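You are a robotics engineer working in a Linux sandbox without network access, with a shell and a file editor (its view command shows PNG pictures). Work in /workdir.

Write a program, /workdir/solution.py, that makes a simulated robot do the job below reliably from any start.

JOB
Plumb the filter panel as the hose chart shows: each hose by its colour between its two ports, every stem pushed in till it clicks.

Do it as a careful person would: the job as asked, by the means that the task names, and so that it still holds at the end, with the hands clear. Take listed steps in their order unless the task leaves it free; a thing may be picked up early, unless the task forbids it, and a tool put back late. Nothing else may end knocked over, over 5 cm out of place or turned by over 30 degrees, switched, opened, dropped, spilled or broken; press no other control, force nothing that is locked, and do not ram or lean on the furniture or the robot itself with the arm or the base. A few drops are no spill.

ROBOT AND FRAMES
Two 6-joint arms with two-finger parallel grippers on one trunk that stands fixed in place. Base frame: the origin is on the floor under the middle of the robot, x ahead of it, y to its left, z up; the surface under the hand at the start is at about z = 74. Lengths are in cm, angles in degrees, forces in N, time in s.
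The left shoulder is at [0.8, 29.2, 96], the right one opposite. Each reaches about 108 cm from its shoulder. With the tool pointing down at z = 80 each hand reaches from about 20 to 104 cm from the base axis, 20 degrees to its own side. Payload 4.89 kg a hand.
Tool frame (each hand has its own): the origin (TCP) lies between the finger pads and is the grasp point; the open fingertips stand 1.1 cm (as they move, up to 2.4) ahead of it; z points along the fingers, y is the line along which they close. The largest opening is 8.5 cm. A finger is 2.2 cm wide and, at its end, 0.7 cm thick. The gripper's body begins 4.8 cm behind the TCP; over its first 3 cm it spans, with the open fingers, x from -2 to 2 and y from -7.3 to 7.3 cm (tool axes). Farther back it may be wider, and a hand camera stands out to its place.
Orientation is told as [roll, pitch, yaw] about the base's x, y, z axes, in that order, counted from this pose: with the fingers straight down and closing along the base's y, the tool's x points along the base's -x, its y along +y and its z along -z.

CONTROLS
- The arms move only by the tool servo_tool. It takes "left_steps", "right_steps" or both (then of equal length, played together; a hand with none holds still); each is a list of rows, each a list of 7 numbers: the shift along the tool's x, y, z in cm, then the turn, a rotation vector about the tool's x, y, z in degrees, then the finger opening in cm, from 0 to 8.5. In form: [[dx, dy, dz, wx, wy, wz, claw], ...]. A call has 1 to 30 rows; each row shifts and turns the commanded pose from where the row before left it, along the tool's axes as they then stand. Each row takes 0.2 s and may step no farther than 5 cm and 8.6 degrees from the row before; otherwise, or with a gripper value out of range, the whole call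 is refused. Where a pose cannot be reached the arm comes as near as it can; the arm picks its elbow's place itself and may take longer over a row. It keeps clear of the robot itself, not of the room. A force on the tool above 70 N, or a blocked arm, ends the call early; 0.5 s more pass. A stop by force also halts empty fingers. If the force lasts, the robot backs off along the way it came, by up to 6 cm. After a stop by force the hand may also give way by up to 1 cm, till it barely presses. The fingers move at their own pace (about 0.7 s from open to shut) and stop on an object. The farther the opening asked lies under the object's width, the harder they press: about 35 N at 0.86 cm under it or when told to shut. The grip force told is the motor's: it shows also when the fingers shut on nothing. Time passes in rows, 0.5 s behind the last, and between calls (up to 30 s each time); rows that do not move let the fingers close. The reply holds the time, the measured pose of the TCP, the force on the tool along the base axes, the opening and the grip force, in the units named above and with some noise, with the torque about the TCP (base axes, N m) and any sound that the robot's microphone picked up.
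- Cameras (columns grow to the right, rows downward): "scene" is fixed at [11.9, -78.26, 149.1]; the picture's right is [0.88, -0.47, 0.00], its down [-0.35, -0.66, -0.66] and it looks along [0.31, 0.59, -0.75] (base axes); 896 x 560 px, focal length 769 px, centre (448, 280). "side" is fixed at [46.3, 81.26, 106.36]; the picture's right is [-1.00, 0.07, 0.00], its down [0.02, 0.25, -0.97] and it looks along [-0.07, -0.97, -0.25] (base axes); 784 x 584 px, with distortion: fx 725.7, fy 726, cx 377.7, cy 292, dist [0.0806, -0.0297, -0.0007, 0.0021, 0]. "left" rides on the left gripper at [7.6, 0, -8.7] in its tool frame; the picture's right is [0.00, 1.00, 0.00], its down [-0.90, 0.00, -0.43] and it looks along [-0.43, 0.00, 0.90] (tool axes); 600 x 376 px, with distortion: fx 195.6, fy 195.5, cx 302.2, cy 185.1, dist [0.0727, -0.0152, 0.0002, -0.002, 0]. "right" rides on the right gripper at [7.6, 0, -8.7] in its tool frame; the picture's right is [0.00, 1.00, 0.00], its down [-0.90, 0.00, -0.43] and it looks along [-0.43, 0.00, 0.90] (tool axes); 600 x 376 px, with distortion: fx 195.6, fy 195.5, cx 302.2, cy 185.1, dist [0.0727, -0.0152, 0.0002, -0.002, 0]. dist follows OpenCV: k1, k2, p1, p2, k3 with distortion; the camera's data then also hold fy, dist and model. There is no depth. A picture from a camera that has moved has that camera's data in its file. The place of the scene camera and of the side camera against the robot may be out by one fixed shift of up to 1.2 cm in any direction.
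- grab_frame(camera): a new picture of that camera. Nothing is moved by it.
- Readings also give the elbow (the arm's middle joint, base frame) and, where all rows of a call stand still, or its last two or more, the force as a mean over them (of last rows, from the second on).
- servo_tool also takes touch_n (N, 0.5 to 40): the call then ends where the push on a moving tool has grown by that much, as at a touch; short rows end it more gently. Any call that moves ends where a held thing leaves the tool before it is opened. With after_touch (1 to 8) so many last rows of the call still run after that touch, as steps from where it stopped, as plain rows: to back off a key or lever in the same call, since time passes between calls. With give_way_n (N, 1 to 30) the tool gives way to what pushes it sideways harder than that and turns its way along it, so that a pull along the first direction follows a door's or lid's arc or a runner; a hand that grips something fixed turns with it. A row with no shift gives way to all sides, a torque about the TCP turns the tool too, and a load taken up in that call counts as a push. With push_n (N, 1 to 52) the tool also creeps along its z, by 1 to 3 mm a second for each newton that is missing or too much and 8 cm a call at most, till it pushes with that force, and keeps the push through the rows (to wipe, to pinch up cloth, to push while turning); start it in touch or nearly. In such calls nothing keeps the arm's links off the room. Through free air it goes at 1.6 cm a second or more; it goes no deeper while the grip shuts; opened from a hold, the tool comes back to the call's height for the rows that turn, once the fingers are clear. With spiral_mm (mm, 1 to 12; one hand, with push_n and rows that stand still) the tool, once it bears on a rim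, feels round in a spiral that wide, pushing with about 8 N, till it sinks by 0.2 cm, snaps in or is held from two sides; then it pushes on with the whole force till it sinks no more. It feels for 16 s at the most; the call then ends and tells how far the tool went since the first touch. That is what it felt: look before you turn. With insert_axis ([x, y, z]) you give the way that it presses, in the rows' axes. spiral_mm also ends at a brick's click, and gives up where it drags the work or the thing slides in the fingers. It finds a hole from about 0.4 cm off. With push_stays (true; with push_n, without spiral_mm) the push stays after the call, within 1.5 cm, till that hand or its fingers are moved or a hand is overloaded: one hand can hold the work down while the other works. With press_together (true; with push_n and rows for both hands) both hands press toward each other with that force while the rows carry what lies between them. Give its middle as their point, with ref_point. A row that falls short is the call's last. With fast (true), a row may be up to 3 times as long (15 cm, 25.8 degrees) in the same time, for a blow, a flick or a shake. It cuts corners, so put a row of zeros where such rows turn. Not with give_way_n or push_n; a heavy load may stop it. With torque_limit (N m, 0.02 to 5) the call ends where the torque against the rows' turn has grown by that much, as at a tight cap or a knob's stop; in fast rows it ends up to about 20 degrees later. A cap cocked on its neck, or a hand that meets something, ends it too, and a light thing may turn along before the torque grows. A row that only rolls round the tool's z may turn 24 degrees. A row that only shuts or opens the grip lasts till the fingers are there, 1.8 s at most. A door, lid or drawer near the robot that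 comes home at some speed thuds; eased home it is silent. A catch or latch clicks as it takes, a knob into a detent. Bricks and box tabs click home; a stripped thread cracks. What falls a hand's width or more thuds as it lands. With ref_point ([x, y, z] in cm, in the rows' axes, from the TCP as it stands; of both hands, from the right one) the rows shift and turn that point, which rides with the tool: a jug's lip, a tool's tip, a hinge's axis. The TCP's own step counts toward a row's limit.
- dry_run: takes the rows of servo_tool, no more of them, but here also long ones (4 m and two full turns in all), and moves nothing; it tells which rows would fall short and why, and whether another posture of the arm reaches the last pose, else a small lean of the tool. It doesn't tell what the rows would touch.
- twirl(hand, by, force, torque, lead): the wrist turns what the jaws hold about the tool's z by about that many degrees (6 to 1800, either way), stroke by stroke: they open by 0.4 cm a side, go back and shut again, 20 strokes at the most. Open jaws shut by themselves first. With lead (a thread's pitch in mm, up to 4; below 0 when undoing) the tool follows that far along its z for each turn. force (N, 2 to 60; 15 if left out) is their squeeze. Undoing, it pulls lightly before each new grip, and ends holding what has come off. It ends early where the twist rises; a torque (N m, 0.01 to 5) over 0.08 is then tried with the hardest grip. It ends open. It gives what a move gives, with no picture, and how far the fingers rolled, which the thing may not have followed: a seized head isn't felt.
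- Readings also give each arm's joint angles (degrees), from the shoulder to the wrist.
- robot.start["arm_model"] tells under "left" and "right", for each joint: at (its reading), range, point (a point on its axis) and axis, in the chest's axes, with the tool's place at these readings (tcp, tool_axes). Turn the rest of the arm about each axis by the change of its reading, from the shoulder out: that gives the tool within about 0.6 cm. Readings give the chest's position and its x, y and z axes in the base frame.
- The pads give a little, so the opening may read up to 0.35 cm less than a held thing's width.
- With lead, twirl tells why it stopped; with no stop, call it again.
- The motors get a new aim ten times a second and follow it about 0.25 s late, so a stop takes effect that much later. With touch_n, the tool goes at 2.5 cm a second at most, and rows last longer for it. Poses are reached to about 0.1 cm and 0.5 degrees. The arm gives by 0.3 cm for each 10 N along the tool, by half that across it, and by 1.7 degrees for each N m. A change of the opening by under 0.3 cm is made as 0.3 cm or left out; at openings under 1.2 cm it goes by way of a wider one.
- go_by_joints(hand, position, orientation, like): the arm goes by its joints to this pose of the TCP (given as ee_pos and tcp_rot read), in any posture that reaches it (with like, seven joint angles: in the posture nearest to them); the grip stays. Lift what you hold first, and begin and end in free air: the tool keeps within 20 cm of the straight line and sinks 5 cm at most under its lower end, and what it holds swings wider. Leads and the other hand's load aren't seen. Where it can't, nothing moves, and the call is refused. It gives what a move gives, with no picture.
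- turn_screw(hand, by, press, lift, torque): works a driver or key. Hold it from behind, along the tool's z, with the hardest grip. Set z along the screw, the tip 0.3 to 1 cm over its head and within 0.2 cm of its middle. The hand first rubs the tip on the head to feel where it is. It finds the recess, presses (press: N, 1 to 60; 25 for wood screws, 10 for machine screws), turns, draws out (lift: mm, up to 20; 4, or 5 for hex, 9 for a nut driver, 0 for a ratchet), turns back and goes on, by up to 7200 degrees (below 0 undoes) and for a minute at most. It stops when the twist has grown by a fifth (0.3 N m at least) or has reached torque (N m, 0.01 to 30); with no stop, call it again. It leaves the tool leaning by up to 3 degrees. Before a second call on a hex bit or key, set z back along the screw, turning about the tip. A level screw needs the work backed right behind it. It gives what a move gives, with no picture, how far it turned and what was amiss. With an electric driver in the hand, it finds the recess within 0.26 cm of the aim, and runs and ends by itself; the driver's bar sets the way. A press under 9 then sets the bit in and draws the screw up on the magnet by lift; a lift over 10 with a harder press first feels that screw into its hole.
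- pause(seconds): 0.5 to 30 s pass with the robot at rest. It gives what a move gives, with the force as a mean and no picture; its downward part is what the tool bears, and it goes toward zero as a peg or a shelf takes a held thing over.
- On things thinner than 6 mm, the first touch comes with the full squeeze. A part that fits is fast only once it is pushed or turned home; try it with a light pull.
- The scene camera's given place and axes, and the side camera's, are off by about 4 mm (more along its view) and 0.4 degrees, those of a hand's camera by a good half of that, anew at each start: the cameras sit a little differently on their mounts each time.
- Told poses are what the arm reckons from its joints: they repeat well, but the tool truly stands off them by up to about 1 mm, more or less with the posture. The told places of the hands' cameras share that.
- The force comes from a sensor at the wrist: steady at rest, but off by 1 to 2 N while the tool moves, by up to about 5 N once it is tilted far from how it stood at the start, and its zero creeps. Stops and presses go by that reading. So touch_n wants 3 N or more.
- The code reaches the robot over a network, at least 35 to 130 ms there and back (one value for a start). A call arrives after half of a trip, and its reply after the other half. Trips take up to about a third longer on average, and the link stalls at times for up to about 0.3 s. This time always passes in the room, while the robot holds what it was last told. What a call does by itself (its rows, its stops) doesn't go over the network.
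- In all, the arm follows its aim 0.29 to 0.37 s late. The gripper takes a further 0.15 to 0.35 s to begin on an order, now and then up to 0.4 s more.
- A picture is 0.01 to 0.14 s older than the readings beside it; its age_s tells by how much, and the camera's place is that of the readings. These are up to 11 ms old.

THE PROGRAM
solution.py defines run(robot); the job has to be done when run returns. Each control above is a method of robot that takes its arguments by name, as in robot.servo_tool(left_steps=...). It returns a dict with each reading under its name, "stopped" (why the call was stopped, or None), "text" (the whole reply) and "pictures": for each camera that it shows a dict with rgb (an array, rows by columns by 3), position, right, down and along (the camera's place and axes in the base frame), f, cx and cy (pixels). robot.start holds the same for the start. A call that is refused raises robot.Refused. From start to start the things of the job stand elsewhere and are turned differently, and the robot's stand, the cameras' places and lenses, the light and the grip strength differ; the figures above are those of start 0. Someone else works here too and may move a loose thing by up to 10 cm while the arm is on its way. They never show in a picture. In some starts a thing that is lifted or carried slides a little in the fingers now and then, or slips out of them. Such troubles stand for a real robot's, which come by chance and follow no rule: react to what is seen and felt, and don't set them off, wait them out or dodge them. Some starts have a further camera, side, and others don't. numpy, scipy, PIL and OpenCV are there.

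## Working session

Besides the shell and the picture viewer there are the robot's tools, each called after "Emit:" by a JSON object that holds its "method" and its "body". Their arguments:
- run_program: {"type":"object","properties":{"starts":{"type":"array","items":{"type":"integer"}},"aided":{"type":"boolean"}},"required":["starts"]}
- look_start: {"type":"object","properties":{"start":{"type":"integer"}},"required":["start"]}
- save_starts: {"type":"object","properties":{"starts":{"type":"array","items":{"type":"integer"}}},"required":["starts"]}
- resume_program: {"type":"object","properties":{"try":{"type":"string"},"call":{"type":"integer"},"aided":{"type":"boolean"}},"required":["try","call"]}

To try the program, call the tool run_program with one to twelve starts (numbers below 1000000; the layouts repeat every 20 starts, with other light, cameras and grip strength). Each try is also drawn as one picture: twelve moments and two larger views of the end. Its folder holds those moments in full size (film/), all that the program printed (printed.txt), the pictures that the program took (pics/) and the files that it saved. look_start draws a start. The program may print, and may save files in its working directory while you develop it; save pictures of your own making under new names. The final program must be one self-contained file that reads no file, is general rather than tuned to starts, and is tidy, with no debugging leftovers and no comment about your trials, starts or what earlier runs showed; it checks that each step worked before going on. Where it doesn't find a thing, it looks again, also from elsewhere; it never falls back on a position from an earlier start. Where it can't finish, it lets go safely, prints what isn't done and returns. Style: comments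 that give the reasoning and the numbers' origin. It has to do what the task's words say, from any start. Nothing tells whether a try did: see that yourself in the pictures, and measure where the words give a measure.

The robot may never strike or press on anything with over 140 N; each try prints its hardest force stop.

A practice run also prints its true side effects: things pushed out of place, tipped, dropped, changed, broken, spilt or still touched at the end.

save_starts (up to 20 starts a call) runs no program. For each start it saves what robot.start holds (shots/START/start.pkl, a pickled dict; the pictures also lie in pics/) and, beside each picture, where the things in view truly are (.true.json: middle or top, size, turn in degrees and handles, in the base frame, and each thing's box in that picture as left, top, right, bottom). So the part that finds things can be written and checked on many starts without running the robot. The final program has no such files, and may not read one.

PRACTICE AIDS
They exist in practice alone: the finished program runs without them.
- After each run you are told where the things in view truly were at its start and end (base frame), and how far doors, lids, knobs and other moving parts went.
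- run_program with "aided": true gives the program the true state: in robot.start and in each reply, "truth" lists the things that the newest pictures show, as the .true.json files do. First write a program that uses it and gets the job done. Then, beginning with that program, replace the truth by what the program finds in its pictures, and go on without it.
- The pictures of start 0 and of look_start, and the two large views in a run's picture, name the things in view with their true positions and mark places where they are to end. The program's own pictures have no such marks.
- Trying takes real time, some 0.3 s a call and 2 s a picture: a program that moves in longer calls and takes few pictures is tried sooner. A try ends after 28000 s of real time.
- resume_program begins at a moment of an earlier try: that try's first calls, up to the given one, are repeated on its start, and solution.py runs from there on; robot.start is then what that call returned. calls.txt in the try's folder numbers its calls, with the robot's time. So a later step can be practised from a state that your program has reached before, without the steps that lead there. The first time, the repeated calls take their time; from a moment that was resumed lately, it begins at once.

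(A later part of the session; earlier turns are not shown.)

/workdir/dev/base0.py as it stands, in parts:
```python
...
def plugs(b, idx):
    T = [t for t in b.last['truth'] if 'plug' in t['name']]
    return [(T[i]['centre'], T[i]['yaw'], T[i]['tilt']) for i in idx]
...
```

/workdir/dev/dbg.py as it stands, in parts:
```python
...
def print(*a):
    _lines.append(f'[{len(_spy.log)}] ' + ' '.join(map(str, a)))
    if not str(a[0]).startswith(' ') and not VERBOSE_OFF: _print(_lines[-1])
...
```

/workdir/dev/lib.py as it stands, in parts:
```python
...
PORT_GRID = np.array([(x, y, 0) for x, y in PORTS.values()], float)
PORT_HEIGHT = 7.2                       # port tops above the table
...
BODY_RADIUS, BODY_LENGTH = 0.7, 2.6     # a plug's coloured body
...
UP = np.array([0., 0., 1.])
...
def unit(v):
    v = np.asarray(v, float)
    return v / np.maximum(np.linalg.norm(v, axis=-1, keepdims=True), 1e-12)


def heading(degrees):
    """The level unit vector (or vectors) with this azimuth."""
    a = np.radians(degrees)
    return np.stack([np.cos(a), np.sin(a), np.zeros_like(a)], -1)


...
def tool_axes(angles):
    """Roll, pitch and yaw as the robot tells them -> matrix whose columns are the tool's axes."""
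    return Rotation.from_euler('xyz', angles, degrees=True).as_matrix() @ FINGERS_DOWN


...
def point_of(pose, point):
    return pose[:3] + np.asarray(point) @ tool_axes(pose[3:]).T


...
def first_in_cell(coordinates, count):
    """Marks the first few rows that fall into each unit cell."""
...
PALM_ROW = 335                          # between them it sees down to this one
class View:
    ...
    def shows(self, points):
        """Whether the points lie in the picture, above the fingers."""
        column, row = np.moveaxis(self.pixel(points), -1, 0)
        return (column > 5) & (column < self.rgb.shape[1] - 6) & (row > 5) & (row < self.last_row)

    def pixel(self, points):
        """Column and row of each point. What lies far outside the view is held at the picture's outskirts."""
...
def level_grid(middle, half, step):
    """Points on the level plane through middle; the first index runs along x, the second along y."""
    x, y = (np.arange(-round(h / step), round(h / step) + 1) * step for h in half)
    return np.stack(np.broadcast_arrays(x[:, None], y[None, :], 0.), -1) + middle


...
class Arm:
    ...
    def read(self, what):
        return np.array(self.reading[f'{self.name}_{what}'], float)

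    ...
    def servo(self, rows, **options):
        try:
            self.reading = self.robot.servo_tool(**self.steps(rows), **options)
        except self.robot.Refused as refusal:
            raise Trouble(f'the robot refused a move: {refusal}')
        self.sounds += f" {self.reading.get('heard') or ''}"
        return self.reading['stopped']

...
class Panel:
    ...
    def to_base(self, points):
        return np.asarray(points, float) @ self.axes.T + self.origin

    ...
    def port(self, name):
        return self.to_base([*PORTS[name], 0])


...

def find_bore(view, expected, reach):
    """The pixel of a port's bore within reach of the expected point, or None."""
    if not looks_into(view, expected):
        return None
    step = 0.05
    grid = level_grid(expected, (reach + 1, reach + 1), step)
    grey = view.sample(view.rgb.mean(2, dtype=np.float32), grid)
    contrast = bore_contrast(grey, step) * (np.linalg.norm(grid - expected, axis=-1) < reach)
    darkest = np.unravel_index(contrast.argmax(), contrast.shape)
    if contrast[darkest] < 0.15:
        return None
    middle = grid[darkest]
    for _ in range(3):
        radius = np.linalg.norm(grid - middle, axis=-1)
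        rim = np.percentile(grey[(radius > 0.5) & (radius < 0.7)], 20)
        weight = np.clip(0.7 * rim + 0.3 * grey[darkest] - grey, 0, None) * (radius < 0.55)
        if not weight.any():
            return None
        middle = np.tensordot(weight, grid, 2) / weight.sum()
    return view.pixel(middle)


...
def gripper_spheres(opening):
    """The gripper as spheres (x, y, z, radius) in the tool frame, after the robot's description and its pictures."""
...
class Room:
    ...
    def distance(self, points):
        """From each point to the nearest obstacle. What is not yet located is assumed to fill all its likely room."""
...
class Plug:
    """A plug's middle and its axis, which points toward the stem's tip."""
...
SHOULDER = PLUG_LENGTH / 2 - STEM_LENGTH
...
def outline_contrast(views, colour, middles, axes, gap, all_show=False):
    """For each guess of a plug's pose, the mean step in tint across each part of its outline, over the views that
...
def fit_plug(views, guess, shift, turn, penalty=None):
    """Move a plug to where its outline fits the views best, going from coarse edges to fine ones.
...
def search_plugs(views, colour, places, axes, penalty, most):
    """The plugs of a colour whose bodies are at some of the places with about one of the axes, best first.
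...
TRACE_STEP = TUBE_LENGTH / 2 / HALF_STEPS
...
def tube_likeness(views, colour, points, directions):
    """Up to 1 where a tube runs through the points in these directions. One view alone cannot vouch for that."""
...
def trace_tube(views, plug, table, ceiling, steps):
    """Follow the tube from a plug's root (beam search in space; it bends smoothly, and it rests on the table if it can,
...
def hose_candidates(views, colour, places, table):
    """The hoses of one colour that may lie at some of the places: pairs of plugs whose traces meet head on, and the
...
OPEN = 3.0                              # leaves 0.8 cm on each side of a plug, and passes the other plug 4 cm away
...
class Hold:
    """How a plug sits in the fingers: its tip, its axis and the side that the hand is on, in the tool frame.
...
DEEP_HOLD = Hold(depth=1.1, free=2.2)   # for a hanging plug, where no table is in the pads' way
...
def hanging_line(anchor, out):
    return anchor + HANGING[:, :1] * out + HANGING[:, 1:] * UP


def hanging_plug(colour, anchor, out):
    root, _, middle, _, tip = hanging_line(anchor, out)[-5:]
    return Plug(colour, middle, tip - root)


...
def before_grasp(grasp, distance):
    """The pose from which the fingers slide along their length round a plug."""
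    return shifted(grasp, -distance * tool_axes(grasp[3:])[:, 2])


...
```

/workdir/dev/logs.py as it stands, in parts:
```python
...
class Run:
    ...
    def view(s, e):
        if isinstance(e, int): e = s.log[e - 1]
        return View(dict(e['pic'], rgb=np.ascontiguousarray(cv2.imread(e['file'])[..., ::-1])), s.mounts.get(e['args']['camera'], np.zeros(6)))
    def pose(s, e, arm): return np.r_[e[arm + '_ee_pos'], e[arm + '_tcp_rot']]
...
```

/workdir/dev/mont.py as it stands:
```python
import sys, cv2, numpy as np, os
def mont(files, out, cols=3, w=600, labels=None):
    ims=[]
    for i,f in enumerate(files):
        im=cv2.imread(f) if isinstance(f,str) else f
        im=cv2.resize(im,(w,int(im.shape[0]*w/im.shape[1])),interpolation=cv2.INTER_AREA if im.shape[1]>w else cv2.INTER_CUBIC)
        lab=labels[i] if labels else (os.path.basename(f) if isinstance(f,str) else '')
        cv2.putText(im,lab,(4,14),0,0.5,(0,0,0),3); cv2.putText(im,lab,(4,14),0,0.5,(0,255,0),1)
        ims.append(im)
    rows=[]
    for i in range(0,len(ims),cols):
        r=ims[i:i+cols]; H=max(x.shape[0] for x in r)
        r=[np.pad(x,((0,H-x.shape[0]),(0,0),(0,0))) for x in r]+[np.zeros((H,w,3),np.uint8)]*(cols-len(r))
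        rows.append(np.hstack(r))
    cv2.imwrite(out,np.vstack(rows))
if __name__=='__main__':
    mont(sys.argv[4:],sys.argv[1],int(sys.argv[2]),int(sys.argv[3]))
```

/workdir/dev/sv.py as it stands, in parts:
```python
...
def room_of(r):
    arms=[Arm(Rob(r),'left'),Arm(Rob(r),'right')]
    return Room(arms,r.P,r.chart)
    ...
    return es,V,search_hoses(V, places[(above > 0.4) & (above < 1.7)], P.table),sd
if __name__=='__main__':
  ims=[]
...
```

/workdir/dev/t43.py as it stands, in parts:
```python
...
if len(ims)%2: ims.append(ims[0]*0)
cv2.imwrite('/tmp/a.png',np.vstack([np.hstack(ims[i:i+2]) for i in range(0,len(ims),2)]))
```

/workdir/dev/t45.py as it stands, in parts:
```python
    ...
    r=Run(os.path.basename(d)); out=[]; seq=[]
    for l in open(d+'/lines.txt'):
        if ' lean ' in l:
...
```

```bash
cd /workdir/dev && cat > t50.py <<'E'
"""trace standing hoses from the seated plug"""
from sv import *
import re
def trace2(views, plug, steps, A=(-24,-15,-7,0,7,15,24), B=(-24,-15,-7,0,7,15,24), keep=400, st=0.8):
    turns = np.radians([(a, b) for a in A for b in B if np.hypot(a,b)<26])
    stiffness = st*(turns ** 2).sum(1)
    paths, directions, scores = plug.root[None, None], -plug.axis[None], np.zeros(1)
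    for _ in range(steps):
        left = unit(np.cross(UP, directions + [1e-6, 0, 0]))
        directions = unit(directions[:, None] + turns[:, :1] * left[:, None] + turns[:, 1:] * np.cross(directions, left)[:, None]).reshape(-1, 3)
        points = np.repeat(paths[:, -1], len(turns), 0) + TRACE_STEP * directions
        scores = ((scores[:, None] - stiffness).ravel() + tube_likeness(views, plug.colour, points, directions))
        kept = np.argsort(-scores)[:np.sum(scores > scores.max() - 5)]
        kept = kept[first_in_cell(np.c_[points / 0.35, directions / 0.25][kept], 1)]
        kept = kept[first_in_cell(np.c_[points, 2 * directions][kept], 5)][:keep]
        paths = np.concatenate([paths[kept // len(turns)], points[kept, None]], 1)
        directions, scores = directions[kept], scores[kept]
    return paths, directions, scores / steps
def episodes(r):
    L=open(r.dir+'/lines.txt').read().split('\n'); out=[]; port=None
    for i,l in enumerate(L):
        m=re.match(r'\[(\d+)\]  first .*\] [\d.]+ ([A-Z ]+) (-?\d+) (-?[\d.]+)',l)
        if m: port=m[2]; o=float(m[3])+90*float(m[4])
        m=re.match(r'\[(\d+)\]  ## (\w+) hose',l)
        if m: n0=int(m[1]); col=m[2]; new=True
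        m=re.match(r'\[(\d+)\]  hanging \w+ (\d) (\S+) \[(.*)\]',l)
        if m:
            ep=dict(n0=n0,n=int(m[1]),colour=col,port=port,out=o,rating=float(m[3]),found=np.array(m[4].split(),float))
            if new: out.append(ep); new=False
            else: out[-1]=ep
    for ep in out: ep['es']=[e for e in r.pics if ep['n0']<e['n']<=ep['n']]
    return out
if __name__=='__main__':
  ims=[]
  for name in sys.argv[1:]:
    r=Run(name)
    for ep in episodes(r):
        V=[r.view(e) for e in ep['es']]; a=r.P.port(ep['port']); t=time.time()
        paths,d,s=trace2(V,Plug(ep['colour'],a+SHOULDER*UP,-UP),48)
        end=paths[0,-1]+2.1*d[0]
        T=[np.array(t['centre']) for t in ep['es'][-1].get('truth',[]) if 'plug' in t['name'] and 75.2<t['centre'][2] and abs(t['centre'][2]-81.7)>0.15]
        print(name,ep['n'],ep['colour'],len(V),ep['rating'],'score',round(s[0],2),'end-found',(end-ep['found']).round(1),'end-true',[(end-q).round(1) for q in T],round(time.time()-t,1))
        if name.endswith('27') and 270<ep['n']<390:
            for e,v in list(zip(ep['es'],V))[:4]:
                im=cv2.imread(e['file'])[:260,75:525].copy()
                for q in v.pixel(paths[0]): cv2.circle(im,tuple((q-[75,0]).astype(int)),1,(0,255,0),-1)
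                ims.append(im)
  if ims: cv2.imwrite('/tmp/a.png',np.vstack([np.hstack(ims[i:i+4]) for i in range(0,len(ims),4)]))
E
python3 t50.py 042_start27 042_start28 042_start36
```

```text
042_start27 75 red 2 0.78 score 0.78 end-found [1.5 1.2 8. ] end-true [array([1.4, 1.1, 7.9])] 0.7
042_start27 142 yellow 2 0.55 score 0.63 end-found [-1.3  1.7  8.1] end-true [array([-1.2,  1.6,  7.9])] 0.7
042_start27 207 yellow 2 0.59 score 0.66 end-found [ 2.   0.1 -2. ] end-true [array([ 2. ,  0. , -2.1])] 0.7
042_start27 283 yellow 4 0.36 score 0.71 end-found [-0.1  0.   0.2] end-true [array([0. , 0.1, 0.1])] 1.3
042_start27 319 yellow 5 0.31 score 0.72 end-found [-0.3 -0.2  0.2] end-true [array([-0.2, -0.2, -0.1])] 1.6
042_start27 355 yellow 5 0.15 score 0.72 end-found [-0.9  4.1 -1.4] end-true [array([-0. ,  0.5,  0.4])] 1.5
042_start27 385 yellow 5 0.15 score 0.71 end-found [-0.8  4.1 -1.4] end-true [array([-0. ,  0.4,  0.4])] 1.5
042_start27 464 blue 2 0.62 score 0.72 end-found [ 5.3 -1.3  2.7] end-true [array([ 5.3, -1.3,  2.6])] 0.6
042_start27 530 blue 2 0.76 score 0.7 end-found [ 4.8 -5.3 -3.7] end-true [] 0.6
042_start27 675 black 3 0.58 score 0.75 end-found [ 7.4  2.6 -3.9] end-true [] 0.9
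042_start28 185 red 2 0.75 score 0.75 end-found [-2.4 -1.7  9.6] end-true [array([-2.4, -1.8,  9.5])] 0.6
042_start28 251 yellow 2 0.71 score 0.71 end-found [-2.8  0.2 13.6] end-true [array([-2.8,  0.1, 13.5])] 0.6
042_start28 315 yellow 2 0.65 score 0.65 end-found [16.5  1.1 -0.7] end-true [array([16.5,  1. , -0.8])] 0.6
042_start28 382 yellow 2 0.65 score 0.68 end-found [ 6.   2.8 -4.8] end-true [array([ 6. ,  2.9, -4.8])] 0.6
042_start28 449 blue 2 0.8 score 0.78 end-found [-2.9 -1.1  2.2] end-true [array([-2.8, -1.1,  2.1])] 0.6
042_start28 517 blue 2 0.71 score 0.78 end-found [-0.5  2.  12.2] end-true [] 0.6
042_start28 585 black 2 0.78 score 0.77 end-found [-0.6  3.9  5.6] end-true [] 0.6
042_start36 76 red 2 0.61 score 0.77 end-found [-2.1  0.4 12.7] end-true [array([-2.3,  0.3, 12.5])] 0.6
042_start36 143 yellow 2 0.5 score 0.54 end-found [-1.6 -5.6 -2.7] end-true [array([-1.8, -5.5, -2.8])] 0.6
042_start36 208 yellow 2 0.46 score 0.55 end-found [ 0.5 -4.2  3.6] end-true [array([ 0.6, -4.3,  3.4])] 0.6
042_start36 277 yellow 2 0.51 score 0.62 end-found [ 1.5 -1.1  7.7] end-true [array([ 1.5, -1.1,  7.8])] 0.6
042_start36 346 blue 2 0.69 score 0.75 end-found [-2.3  1.4 11. ] end-true [array([-2.4,  1.5, 11. ])] 0.6
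042_start36 446 blue 2 0.54 score 0.7 end-found [-2.5  2.4 12.1] end-true [] 0.6
042_start36 521 black 2 0.71 score 0.76 end-found [0.8 2.6 6.6] end-true [] 0.6
```

View /tmp/a.png

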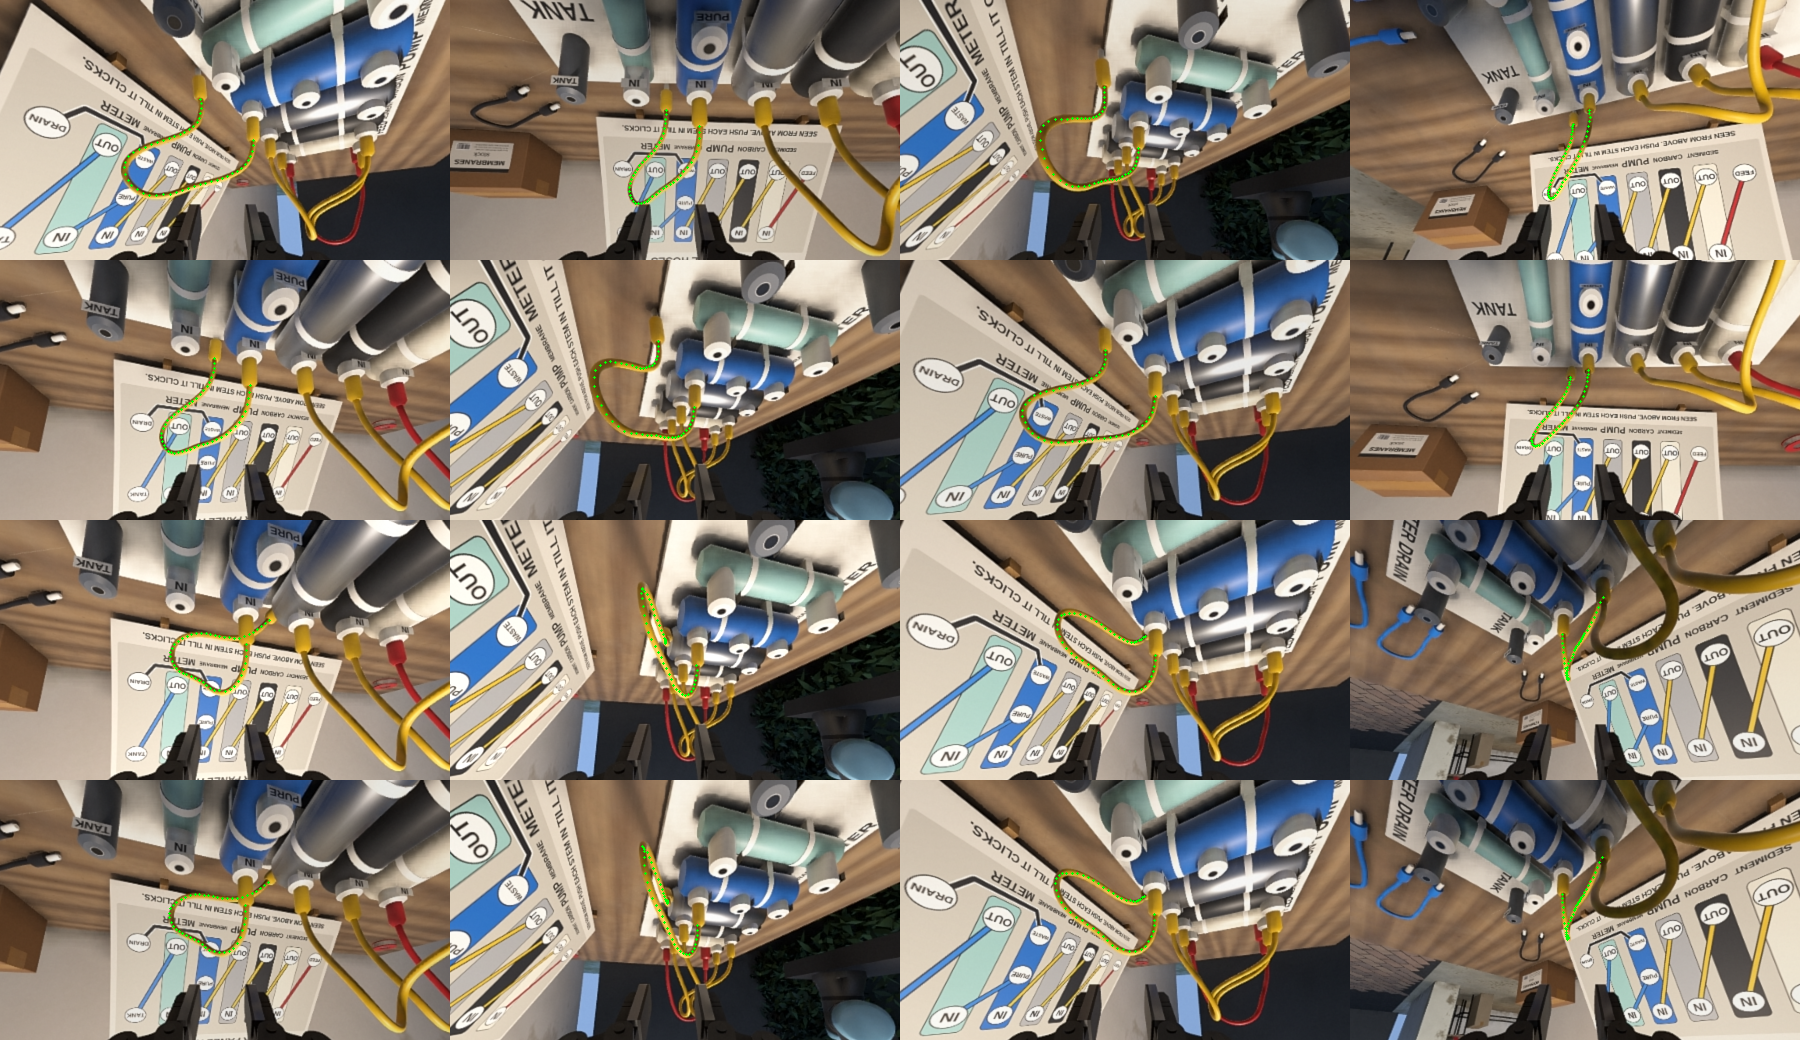

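```bash
cd /workdir/dev && cat > t51.py <<'E'
from sv import *
r=Run('042_start27'); ims=[]
for n in (708,800):
    es=[e for e in r.pics if n-18<e['n']<=n and 'survey' in e['chain']]; print([e['n'] for e in es]); V=[r.view(e) for e in es]; P=r.P
    places = P.to_base(np.vstack([level_grid([0, 0, z - PORT_HEIGHT], (36, 28), 0.3).reshape(-1, 3) for z in np.arange(0.7, 8, 0.9)]))
    above = room_of(r).distance(places); places=places[(above > 0.4) & (above < 1.7)]
    print([(p.middle.round(1),round(p.score,2)) for p in search_plugs(V,'yellow',places,heading(np.arange(0., 360, 15)),None,12)])
    ims+=[e['file'] for e in es]
mont(ims,'/tmp/a.png',3,600)
E
python3 t51.py
```

```text
[696, 699, 702, 705, 708]
[(array([84.5,  3.2, 74.8]), np.float64(0.85)), (array([83.2, -4.1, 74.3]), np.float64(0.76)), (array([75.4, 22.2, 83.2]), np.float64(0.53)), (array([73.9, 17.7, 83.5]), np.float64(0.53)), (array([64.2, 23.2, 80.7]), np.float64(0.39)), (array([88.4, 20. , 75.7]), np.float64(0.33)), (array([66.1, 14.8, 79.1]), np.float64(0.31))]
[785, 788, 791, 794, 797, 800]
[(array([84.5,  3.1, 74.8]), np.float64(0.89)), (array([83. , -4.1, 74.8]), np.float64(0.59)), (array([79.8, -8.2, 75.8]), np.float64(0.36)), (array([63.1, 18.2, 81.9]), np.float64(0.32))]
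```

View /tmp/a.png

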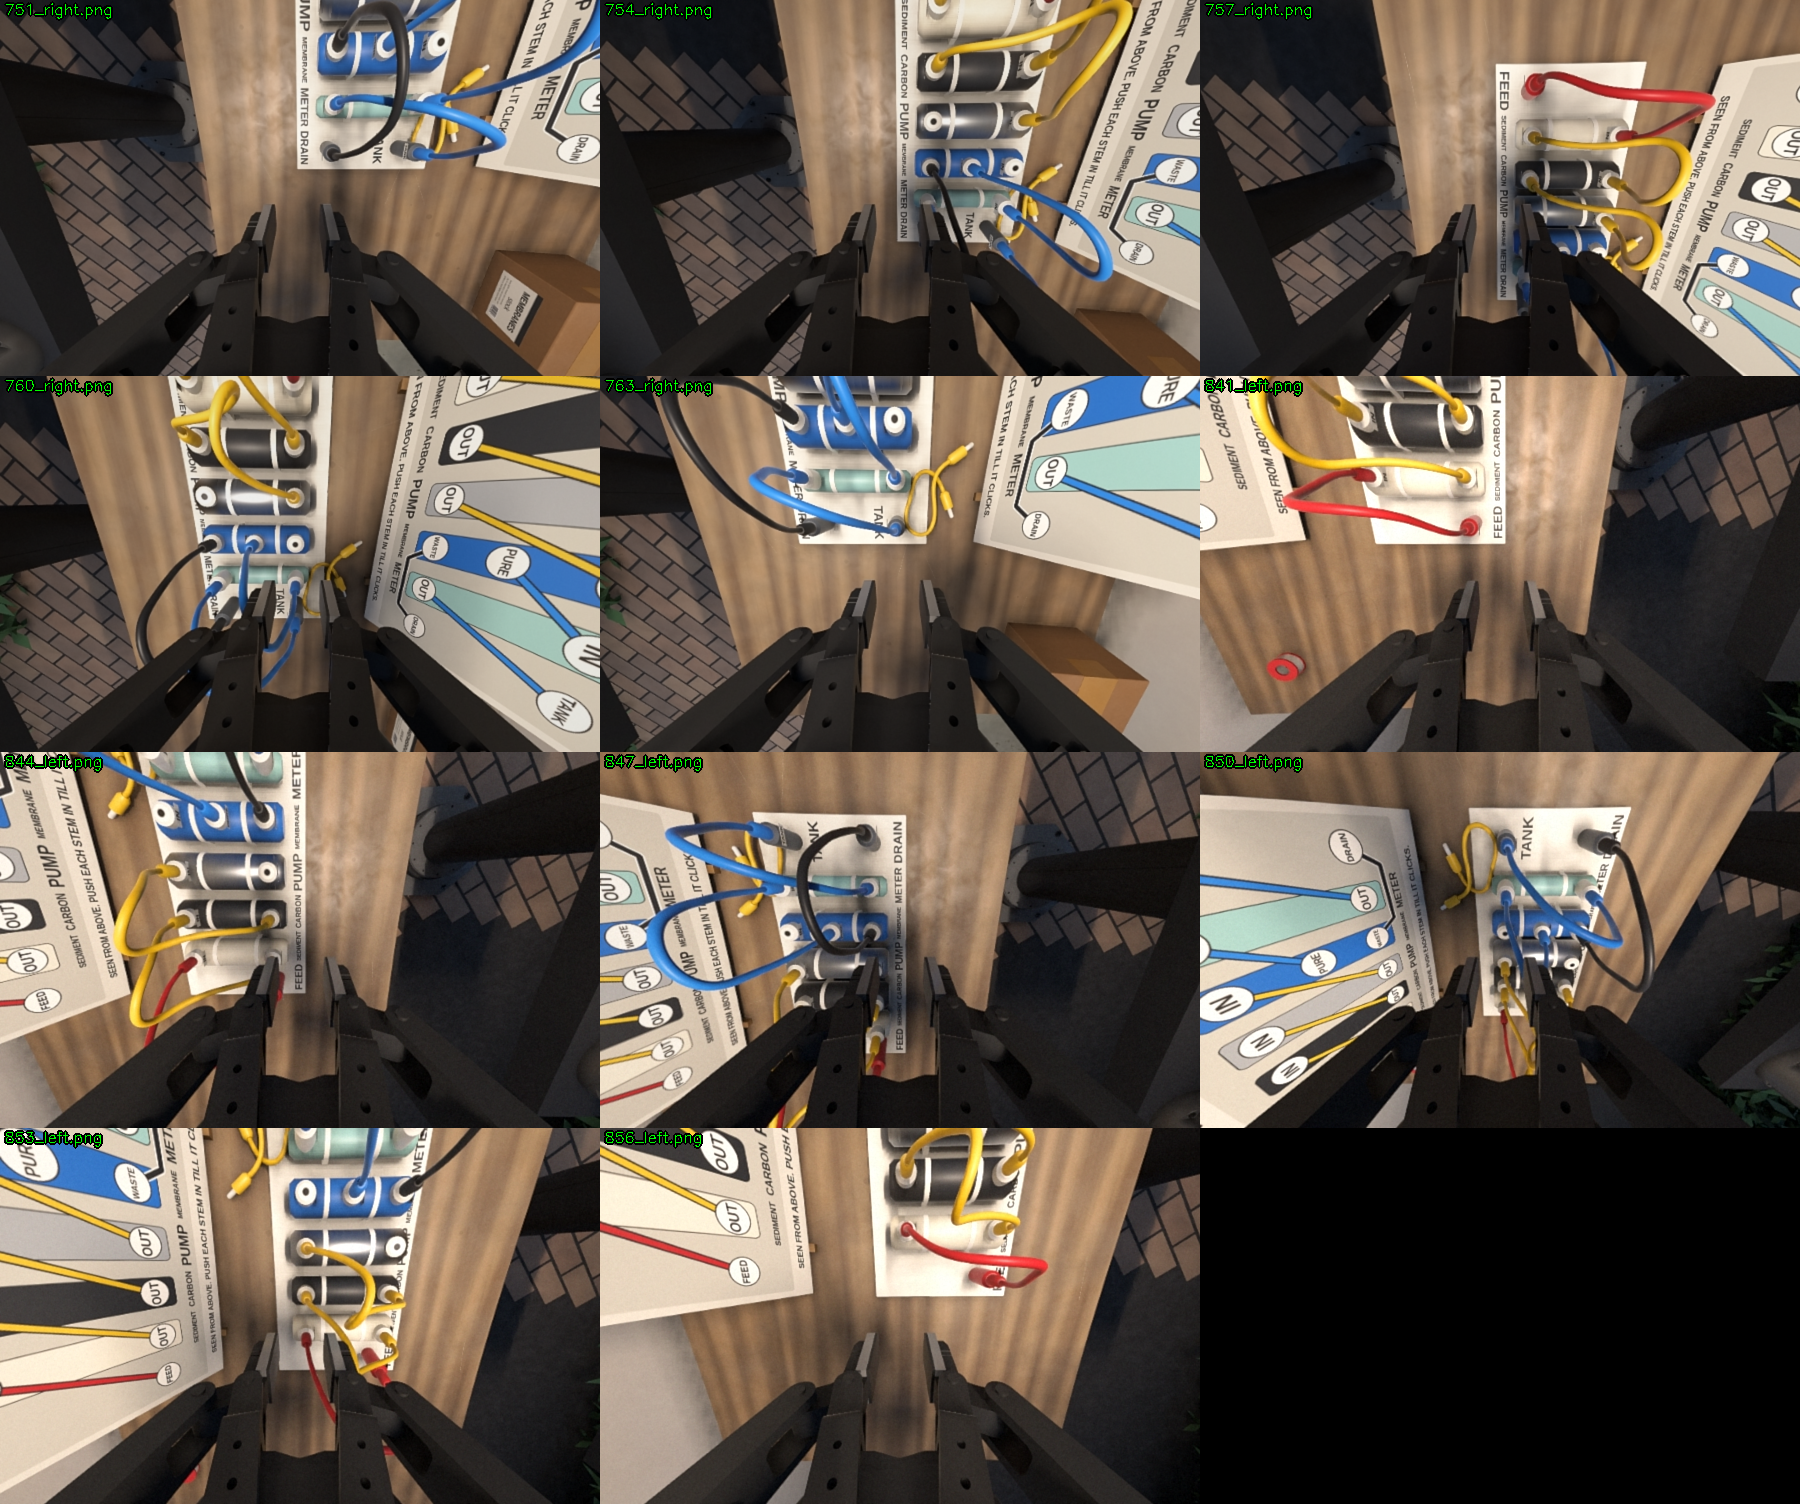

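```bash
cd /workdir/dev && cat >> t51.py <<'E'
for n in (708,800):
    es=[e for e in r.pics if n-18<e['n']<=n and 'survey' in e['chain']]; V=[r.view(e) for e in es]
    def unrest(middles, axes):
        height = middles[:, 2] - 0.8 * axes[:, 2] - P.table - BODY_RADIUS
        return 0.1 * np.abs(height) + 0.5 * np.maximum(-height, 0) + 0.3 * np.abs(axes[:, 2])
    pl=search_plugs(V,'yellow',places,heading(np.arange(0., 360, 15)),unrest,12)
    H=[]
    for p in pl[:3]:
        paths,d,s=trace_tube(V,p,P.table,places[:,2].max()+3,24); print(p.middle.round(1),p.axis.round(2),round(p.score,2),round(s[0],2),paths[0,::6].round(1).tolist())
    print([(h.plugs[0].middle,len(h.plugs),h.score) for h in hose_candidates(V,'yellow',places,P.table)])
E
python3 t51.py | tail -8
```

```text
[84.5  3.3 74.8] [ 0.8   0.59 -0.08] 0.83 0.43 [[82.8, 2.0, 75.0], [80.7, -0.6, 75.7], [80.9, -4.2, 75.9], [80.3, -7.7, 76.2], [77.1, -7.8, 76.4]]
[83.1 -4.1 74.7] [ 0.4  -0.92 -0.  ] 0.71 0.31 [[82.3, -2.2, 74.7], [81.6, 1.1, 75.3], [84.4, 3.3, 74.4], [87.8, 4.1, 74.5], [91.3, 4.9, 74.4]]
[64.2 23.2 79.8] [-0.98  0.21  0.05] 0.42 0.36 [[66.2, 22.7, 79.7], [69.5, 22.2, 80.8], [72.3, 22.3, 82.9], [75.4, 22.9, 84.8], [78.9, 22.6, 85.0]]
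[]
[84.5  3.1 74.7] [ 0.81  0.57 -0.16] 0.89 0.46 [[82.8, 1.9, 75.1], [80.5, -0.4, 76.2], [80.5, -3.9, 76.6], [80.6, -7.4, 75.9], [77.7, -8.1, 74.6]]
[83.  -4.1 74.7] [ 0.38 -0.92  0.  ] 0.59 0.3 [[82.2, -2.2, 74.7], [81.7, 1.1, 75.3], [82.1, 3.2, 77.9], [80.1, 2.2, 80.5], [79.2, 1.3, 83.9]]
[75.1 17.  81.3] [-0.87 -0.49  0.  ] 0.33 0.17 [[76.9, 18.1, 81.3], [79.3, 20.4, 80.7], [77.4, 21.2, 78.2], [74.9, 20.9, 75.7], [71.7, 21.0, 74.1]]
[]
```

```bash
cd /workdir/dev && awk -F'[][]' '$2>=599 && $2<=664' ../runs/042_start27/lines.txt | grep -v review | cut -c1-140; python3 logs.py 042_start27 626 632; awk -F'[][]' '$2>=40 && $2<=170' ../runs/042_start28/lines.txt | grep -v review | cut -c1-140; python3 - <<'E'
from logs import *
r=Run('042_start27'); r2=Run('042_start28')
ims=[]
for q,ns,port in ((r,(603,606,611),'DRAIN'),(r2,(58,113,168),'FEED')):
  for n in ns:
    e=min(q.pics,key=lambda e:abs(e['n']-n)); im=cv2.imread(e['file']); v=q.view(e); print(e['n'],e['chain'])
    cv2.circle(im,tuple(v.pixel(q.P.port(port)).round().astype(int)),9,(0,255,0),1)
    ims.append(cv2.resize(im[60:330,150:450],None,fx=2,fy=2,interpolation=cv2.INTER_CUBIC))
cv2.imwrite('/tmp/a.png',np.vstack([np.hstack(ims[i:i+3]) for i in range(0,6,3)]))
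E
```

```text
[599]  survey -1 [('black', 2, 0.0)]
[599]  first 1 41 right [ 74.2 -21.4  74.7] 2.2 DRAIN 60 1.0 33.0
[603]    pick [ 74.21 -21.4   74.73] [-0.07  1.    0.  ]
[611]    panel 1 0.0 [-0.01 -0.01 -0.   -0.  ]
[613]    rim [-0.08 33.  ] [-2. -1.  2.]
[614]     tap 0.0 0.0 -0.0
[615]     tap -0.19 0.0 -0.01
[616]     tap 0.19 0.0 -0.0
[617]     tap -0.1 -0.17 -0.0
[618]     tap -0.1 0.17 0.01
[619]     tap 0.1 -0.17 0.01
[620]     tap 0.1 0.17 0.02
[621]     tap -0.38 0.0 -0.01
[622]     tap 0.38 0.0 -0.02
[623]     tap -0.29 -0.17 -0.02
[624]     tap -0.29 0.17 -0.0
[625]     tap 0.29 -0.17 -0.0
[626]     tap 0.29 0.17 -0.02
[627]     tap -0.47 -0.17 -0.43
[628]    feel [-0.6  -0.9  -1.12] ): it sank and bears again, or i
[628] black hose WASTE - DRAIN: the plug does not go into DRAIN
[631]  ## black hose WASTE - DRAIN False 984
[634]    found 0.6 [69.55 11.27 81.23 -0.02]
[643]    panel 11 0.17 [ 0.01 -0.    0.    0.04]
[652]    closer DRAIN 3 0.2503242004312938
[659]     lean [-0.04  0.04 -1.48] [-2. -4. 12.] 1.44
[660]     lean [-0.08  0.   -1.6 ] [-3. -4. 18.] 1.41
[661]     lean [-0.08 -0.01 -2.12] [-2. -1. 13.] 1.41
[662]    push [-0.09 -0.01 -2.12] snap
[664]  ## black hose WASTE - DRAIN True 1024
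626 first_end/seat/tap_for_bore r 14 {'touch_n': 5} t=963.9 [ 63.01  -7.78  85.74   0.2  -33.1   59.6 ] F [-2. -1.  1.] w 1.41  d): the force on the tool changed by as much as was asked; the commanded pose now 
627 first_end/seat/tap_for_bore r 19 {'touch_n': 5} t=968.4 [ 62.91  -8.67  85.32   0.1  -33.2   59.6 ] F [-1. -1.  3.] w 1.41  
628 first_end/seat r 3 {'push_n': 12, 'spiral_mm': 3} t=980.0 [ 62.42  -9.08  84.63   0.2  -33.3   60.6 ] F [-4. -4. -1.] w 0.0  ): it sank and bears again, or is held from two sides; the commanded pose is now t
629 recover/grip r 1  t=981.0 [ 62.45  -9.08  84.65   0.2  -33.3   60.7 ] F [-4. -4. -1.] w 0.0  
630 recover/grip r 1  t=982.3 [ 62.44  -8.97  84.7   -0.4  -33.3   61.  ] F [-1. -1.  0.] w 3.0  
631 recover r 3  t=983.6 [ 61.68 -10.4   90.16  -0.4  -33.4   61.  ] F [-2. -1.  0.] w 3.0  
[46]  survey 1 [('red', 2, 0.0), ('yellow', 2, 0.0), ('yellow', 2, 0.0), ('yellow', 2, 0.0)]
[46]  first 4 24 left [38.8 32.1 74.8] 3.0 FEED 76 -1.0 33.0
[50]    pick [38.77 32.06 74.8 ] [-0.07 -1.    0.  ]
[58]    panel 2 0.09 [-0.03 -0.04 -0.   -0.01]
[58] red hose FEED - SEDIMENT IN: FEED is not where it was
[62]    lay [ 9.6 40.7 -4.7] [  0.  57. 126.]
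[68]  ## red hose FEED - SEDIMENT IN False 89
[71]    found 0.77 [53.47  4.28 81.3   1.39]
[83]    panel 46 0.4 [-0.01  0.01 -0.    0.05]
[83]  ## red hose FEED - SEDIMENT IN True 104
[101]  survey 1 [('red', 2, 0.0), ('yellow', 2, 0.0), ('yellow', 2, 0.0), ('yellow', 2, 0.0)]
[101]  first 4 28 left [67.3 45.6 74.8] 3.0 FEED 106 1.0 33.0
[105]    pick [67.34 45.61 74.8 ] [ 0.63 -0.78  0.  ]
[113]    panel 1 0.0 [ 0.03 -0.   -0.   -0.01]
[113] red hose FEED - SEDIMENT IN: FEED is not where it was
[117]    lay [12.9 42.9 -4.7] [ -0.  57. 127.]
[123]  ## red hose FEED - SEDIMENT IN False 155
[126]    found 0.77 [53.55  4.23 81.3   1.06]
[138]    panel 46 0.39 [-0.02  0.01 -0.   -0.04]
[138]  ## red hose FEED - SEDIMENT IN True 171
[156]  survey 1 [('red', 2, 0.0), ('yellow', 2, 0.0), ('yellow', 2, 0.0), ('yellow', 2, 1.0)]
[156]  first 4 29 left [67.  45.5 74.8] 3.0 FEED -59 1.0 33.0
[160]    pick [67.03 45.48 74.8 ] [ 0.59 -0.81  0.  ]
[168]    panel 2 0.11 [-0.04  0.04 -0.   -0.07]
[170]    rim [-0.13 33.  ] [ 1. -2.  1.]
603 first_end/pick/look_closer/look
606 first_end/pick/take/check_hold/look
611 first_end/seat/look
58 first_end/seat/look
113 first_end/seat/look
168 first_end/seat/look
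```

View /tmp/a.png

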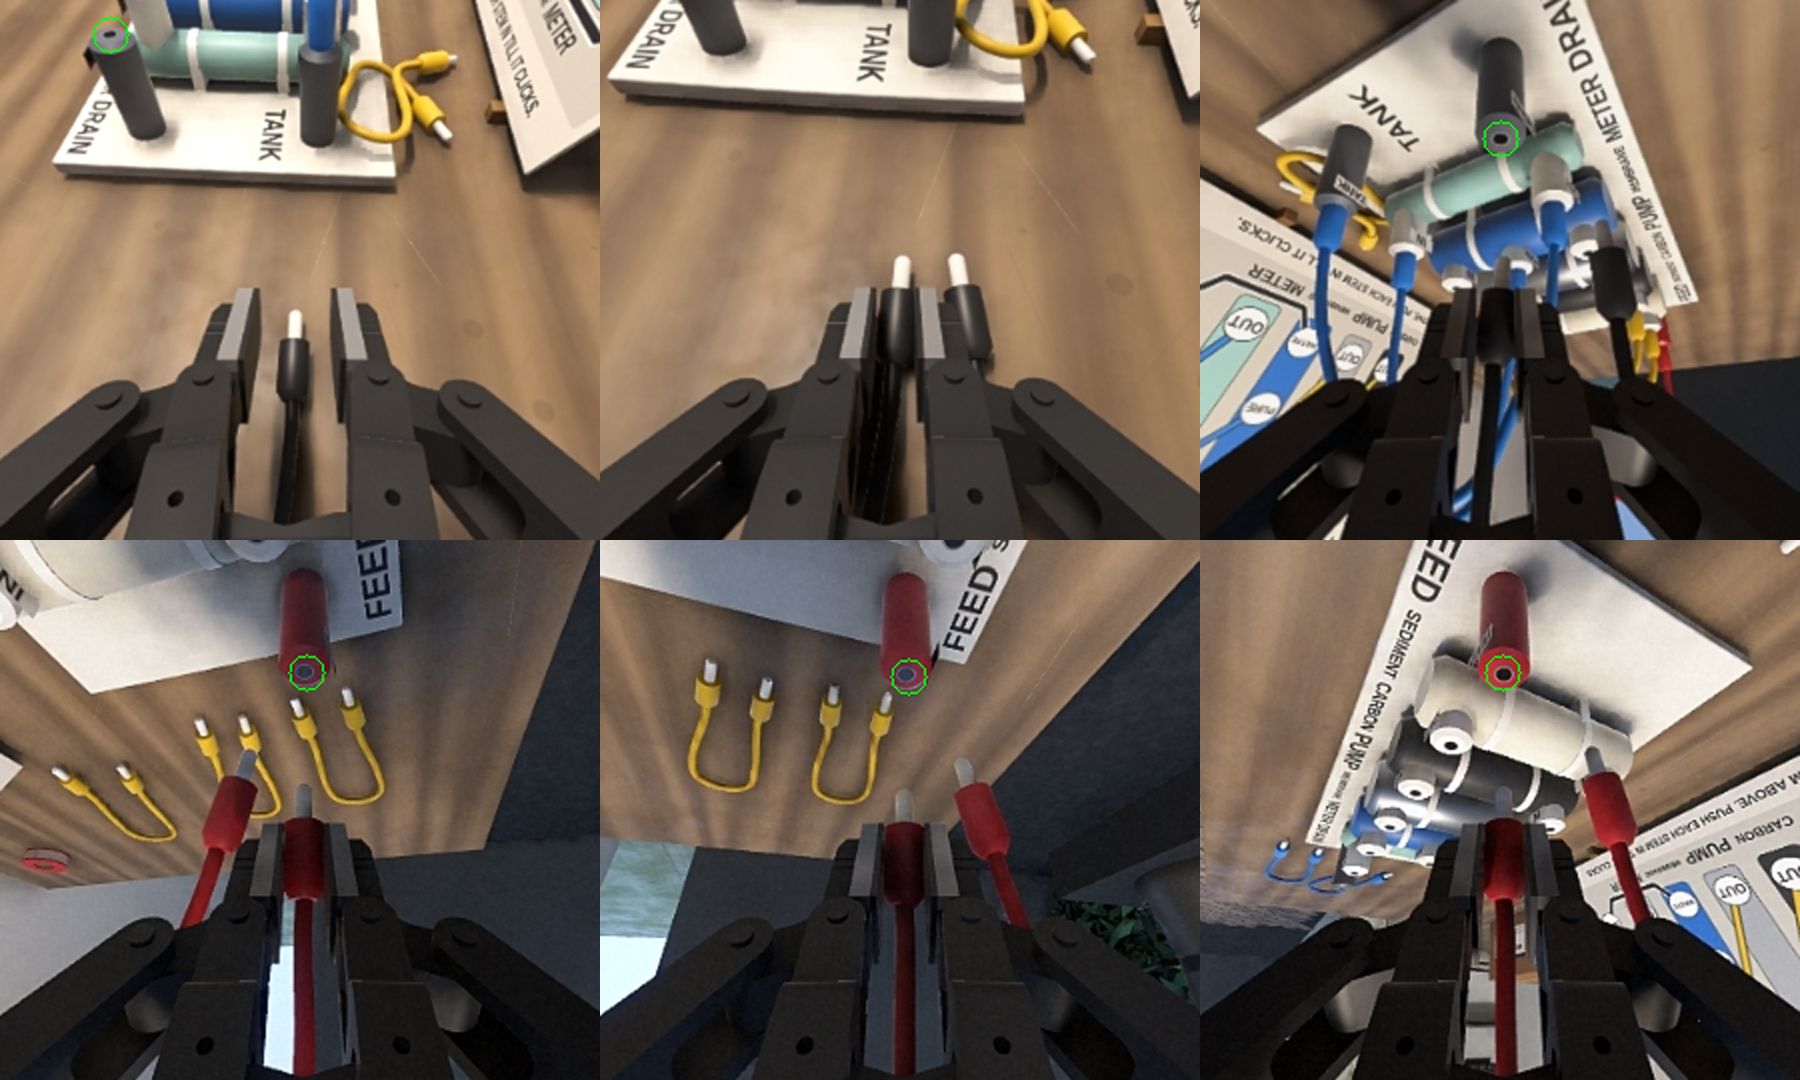

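```bash
cd /workdir/dev && python3 logs.py 042_start27 600 613; cat > t52.py <<'E'
from logs import *
import lib, sys
src=open('lib.py').read()
def variant(expr):
    ns={}; exec(src.replace("view.rgb.mean(2, dtype=np.float32)",expr),ns); return ns['find_bore']
F={'mean':find_bore,'red':variant("view.rgb[..., 0].astype(np.float32)"),'max':variant("view.rgb.max(2).astype(np.float32)")}
import re
res={k:[] for k in F}
for name in sys.argv[1:]:
    r=Run(name); L=open(r.dir+'/lines.txt').read()
    for e in r.pics:
        if e['chain'].endswith('seat/look'):
            v=r.view(e); h=e['args']['camera']
            ports=r.P.to_base(PORT_GRID); tcp=point_of(np.r_[0,0,0,0,0,0.],np.zeros(3))
            prev=[x for x in r.log[:e['n']] if x['call']=='servo_tool'][-1]; tip=point_of(r.pose(prev,h),Hold().tip)
            m=ports[np.linalg.norm(ports[:,:2]-tip[:2],axis=1).argmin()]
            for k,f in F.items():
                p=f(v,m,0.5); res[k].append(np.nan*np.ones(2) if p is None else p-v.pixel(m))
for k,x in res.items():
    x=np.array(x); print(k,len(x),'missed',np.isnan(x[:,0]).sum(),np.nanmean(x,0),np.nanstd(x,0))
print(np.nanstd(np.array(res['red'])-res['mean'],0))
E
python3 t52.py 042_start{27,28,31,32,35,36,37,39} 036_start{4,7,10,12,13,14,16,18}
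```

```text
600 first_end/pick/grip r 1  t=898.5 [ 81.43 -15.31  90.34  -0.3    8.1  -90.4 ] F [-1. -1.  0.] w 2.37  
602 first_end/pick/go r 9  t=901.0 [ 74.39 -23.95  81.26   0.6   60.3  -87.2 ] F [-2. -2. -0.] w 2.37  
603 irst_end/pick/look_closer/look 654_right.png [([63.9, 29.3, 81.7], 1), ([75.0, 23.3, 81.7], 1), ([75.0, 11.3, 81.7], 2), ([63.9, 17.3, 81.7], 2), ([75.0, 17.3, 81.7], 2), ([63.9, 23.3, 81.7], 2)]
604 first_end/pick/take r 10 {'touch_n': 6} t=904.1 [ 74.47 -23.89  76.87   0.    57.3  -86.1 ] F [-2. -2.  3.] w 2.37  d): the force on the tool changed by as much as was asked; the commanded pose now 
605 first_end/pick/take/grip r 1  t=905.7 [ 74.47 -23.88  76.88  -0.5   56.9  -86.5 ] F [-2. -2.  1.] w 1.44  
606 _end/pick/take/check_hold/look 657_right.png [([63.9, 29.3, 81.7], 1), ([75.0, 23.3, 81.7], 1), ([75.0, 11.3, 81.7], 2), ([63.9, 17.3, 81.7], 2), ([75.0, 17.3, 81.7], 2), ([63.9, 23.3, 81.7], 2)]
607 first_end r 4  t=907.2 [ 74.35 -23.93  85.8   -0.6   56.9  -86.5 ] F [-1. -2. -0.] w 1.44  
608 first_end/check_hold/look 659_right.png [([63.9, 29.3, 81.7], 1), ([75.0, 23.3, 81.7], 1), ([75.0, 11.3, 81.7], 2), ([63.9, 17.3, 81.7], 2), ([75.0, 17.3, 81.7], 2), ([63.9, 23.3, 81.7], 2)]
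610 first_end/go r 29  t=913.9 [ 63.04  -8.18  91.9   -0.1  -33.3   59.8 ] F [-1. -1. -0.] w 1.44  
611 first_end/seat/look 663_right.png [([63.9, 29.3, 81.7], 1), ([75.0, 23.3, 81.7], 1), ([75.0, 11.3, 81.7], 2), ([63.9, 17.3, 81.7], 2), ([75.0, 17.3, 81.7], 2), ([63.9, 23.3, 81.7], 2)]
612 first_end/seat r 11 {'touch_n': 10} t=916.9 [ 62.49  -7.87  86.76   0.   -32.7   59.8 ] F [-1. -1.  0.] w 1.44  
613 first_end/seat r 17 {'touch_n': 5} t=919.9 [ 62.51  -7.85  85.75   0.   -33.3   59.7 ] F [-2. -1.  2.] w 1.44  d): the force on the tool changed by as much as was asked; the commanded pose now 
mean 222 missed 6 [0.18 0.06] [0.88 0.68]
red 222 missed 4 [0.16 0.05] [0.89 0.69]
max 222 missed 4 [0.16 0.05] [0.89 0.68]
[0.02 0.02]
```

```bash
cd /workdir/dev && cat > t53.py <<'E'
from t50 import *
# final look alone; take shortfalls
S=[];D=[]
for name in sys.argv[1:]:
    r=Run(name); L=open(r.dir+'/lines.txt').read().split('\n')
    for l in L:
        m=re.match(r'\[(\d+)\]  ## (\w+) hose',l)
        if m: col=m[2]
        m=re.match(r'\[(\d+)\]  final \[(.*)\] \[(.*)\]',l)
        if m:
            v=r.view(int(m[1])); v.last_row=PALM_ROW; p=Plug(col,np.array(m[2].split(),float),np.array(m[3].split(),float))
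            q=fit_plug([v],p,0.03,1); c=outline_contrast([v],col,q.middle[None],q.axis[None],0.32,True)[0]
            S.append((round(float(q.score),2),round(float(c[0]),2),col,name[4:],m[1],bool(v.shows(p.tip) and v.shows(p.root))))
    last=None
    for e in r.log:
        if e['call']=='servo_tool':
            if e['chain'].endswith('/take'):
                h=[k for k in e['args'] if k.endswith('_steps')][0][:-6]; pose=r.pose(last,h); A=tool_axes(pose[3:]); p=pose[:3].copy()
                for row in e['args'][h+'_steps']: p+=A@row[:3]; A=A@Rotation.from_rotvec(row[3:6],degrees=True).as_matrix()
                D.append((round(float(np.linalg.norm(p-r.pose(e,h)[:3])),2),bool(e['stopped']),e['chain'][:14],name[4:],e['n']))
            last=e
print(sorted(S)[:16], len(S)); print(sorted(D)[::-1][:14],len(D))
E
python3 t53.py 042_start{27,28,31,32,35,36,37,39} 036_start{4,7,10,12,13,14,16,18}
python3 - <<'E'
from lib import *
np.set_printoptions(precision=1,suppress=True,linewidth=200)
line=hanging_line(np.zeros(3),heading(0.)); plug=hanging_plug('red',np.zeros(3),heading(0.))
dense=np.vstack([np.linspace(a,b,3)[:-1] for a,b in zip(line,line[1:])]); dense=dense[np.linalg.norm(dense-plug.body,axis=1)>4]
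sp=gripper_spheres(OPEN)
for aside in np.arange(-90,1,15):
    g=DEEP_HOLD.pose(plug.tip,plug.axis,heading(float(aside)))
    print(aside,[round((np.linalg.norm(point_of(before_grasp(g,d),sp[:,:3])[:,None]-dense,axis=-1)-sp[:,3:]).min(),1) for d in (0,2,6)])
E
```

```text
[(-0.38, 0.17, 'yellow', 'start27', '286', True), (0.0, -0.01, 'yellow', 'start27', '322', True), (0.01, 0.47, 'yellow', 'start32', '211', True), (0.03, 0.4, 'yellow', 'start12', '213', True), (0.22, 0.8, 'blue', 'start36', '350', True), (0.34, 0.84, 'blue', 'start31', '348', True), (0.39, 0.78, 'red', 'start4', '79', True), (0.43, 0.58, 'blue', 'start16', '348', True), (0.46, 0.56, 'blue', 'start32', '344', True), (0.47, 0.93, 'red', 'start13', '78', True), (0.49, 0.52, 'red', 'start36', '79', True), (0.49, 0.57, 'blue', 'start12', '348', True), (0.49, 1.14, 'black', 'start12', '605', True), (0.5, 0.6, 'red', 'start39', '77', True), (0.51, 0.52, 'red', 'start12', '79', True), (0.51, 1.02, 'red', 'start14', '111', True)] 111
[(1.13, True, 'first_end/shif', 'start4', 189), (0.53, True, 'second_end/tak', 'start13', 211), (0.51, True, 'first_end/shif', 'start4', 229), (0.47, True, 'first_end/pick', 'start27', 604), (0.34, True, 'first_end/pick', 'start36', 487), (0.29, True, 'first_end/pick', 'start12', 251), (0.18, False, 'second_end/tak', 'start35', 278), (0.17, True, 'first_end/pick', 'start10', 284), (0.16, True, 'first_end/shif', 'start18', 51), (0.15, False, 'second_end/tak', 'start32', 144), (0.15, False, 'second_end/tak', 'start27', 468), (0.15, False, 'second_end/tak', 'start10', 329), (0.15, False, 'first_end/pick', 'start28', 161), (0.14, False, 'second_end/tak', 'start4', 290)] 248
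-90 [np.float64(1.2), np.float64(1.5), np.float64(2.7)]
-75 [np.float64(1.3), np.float64(1.6), np.float64(2.5)]
-60 [np.float64(1.1), np.float64(1.6), np.float64(2.4)]
-45 [np.float64(0.9), np.float64(1.6), np.float64(2.3)]
-30 [np.float64(0.8), np.float64(1.7), np.float64(2.3)]
-15 [np.float64(0.8), np.float64(1.7), np.float64(2.4)]
0 [np.float64(0.9), np.float64(1.8), np.float64(2.5)]
```

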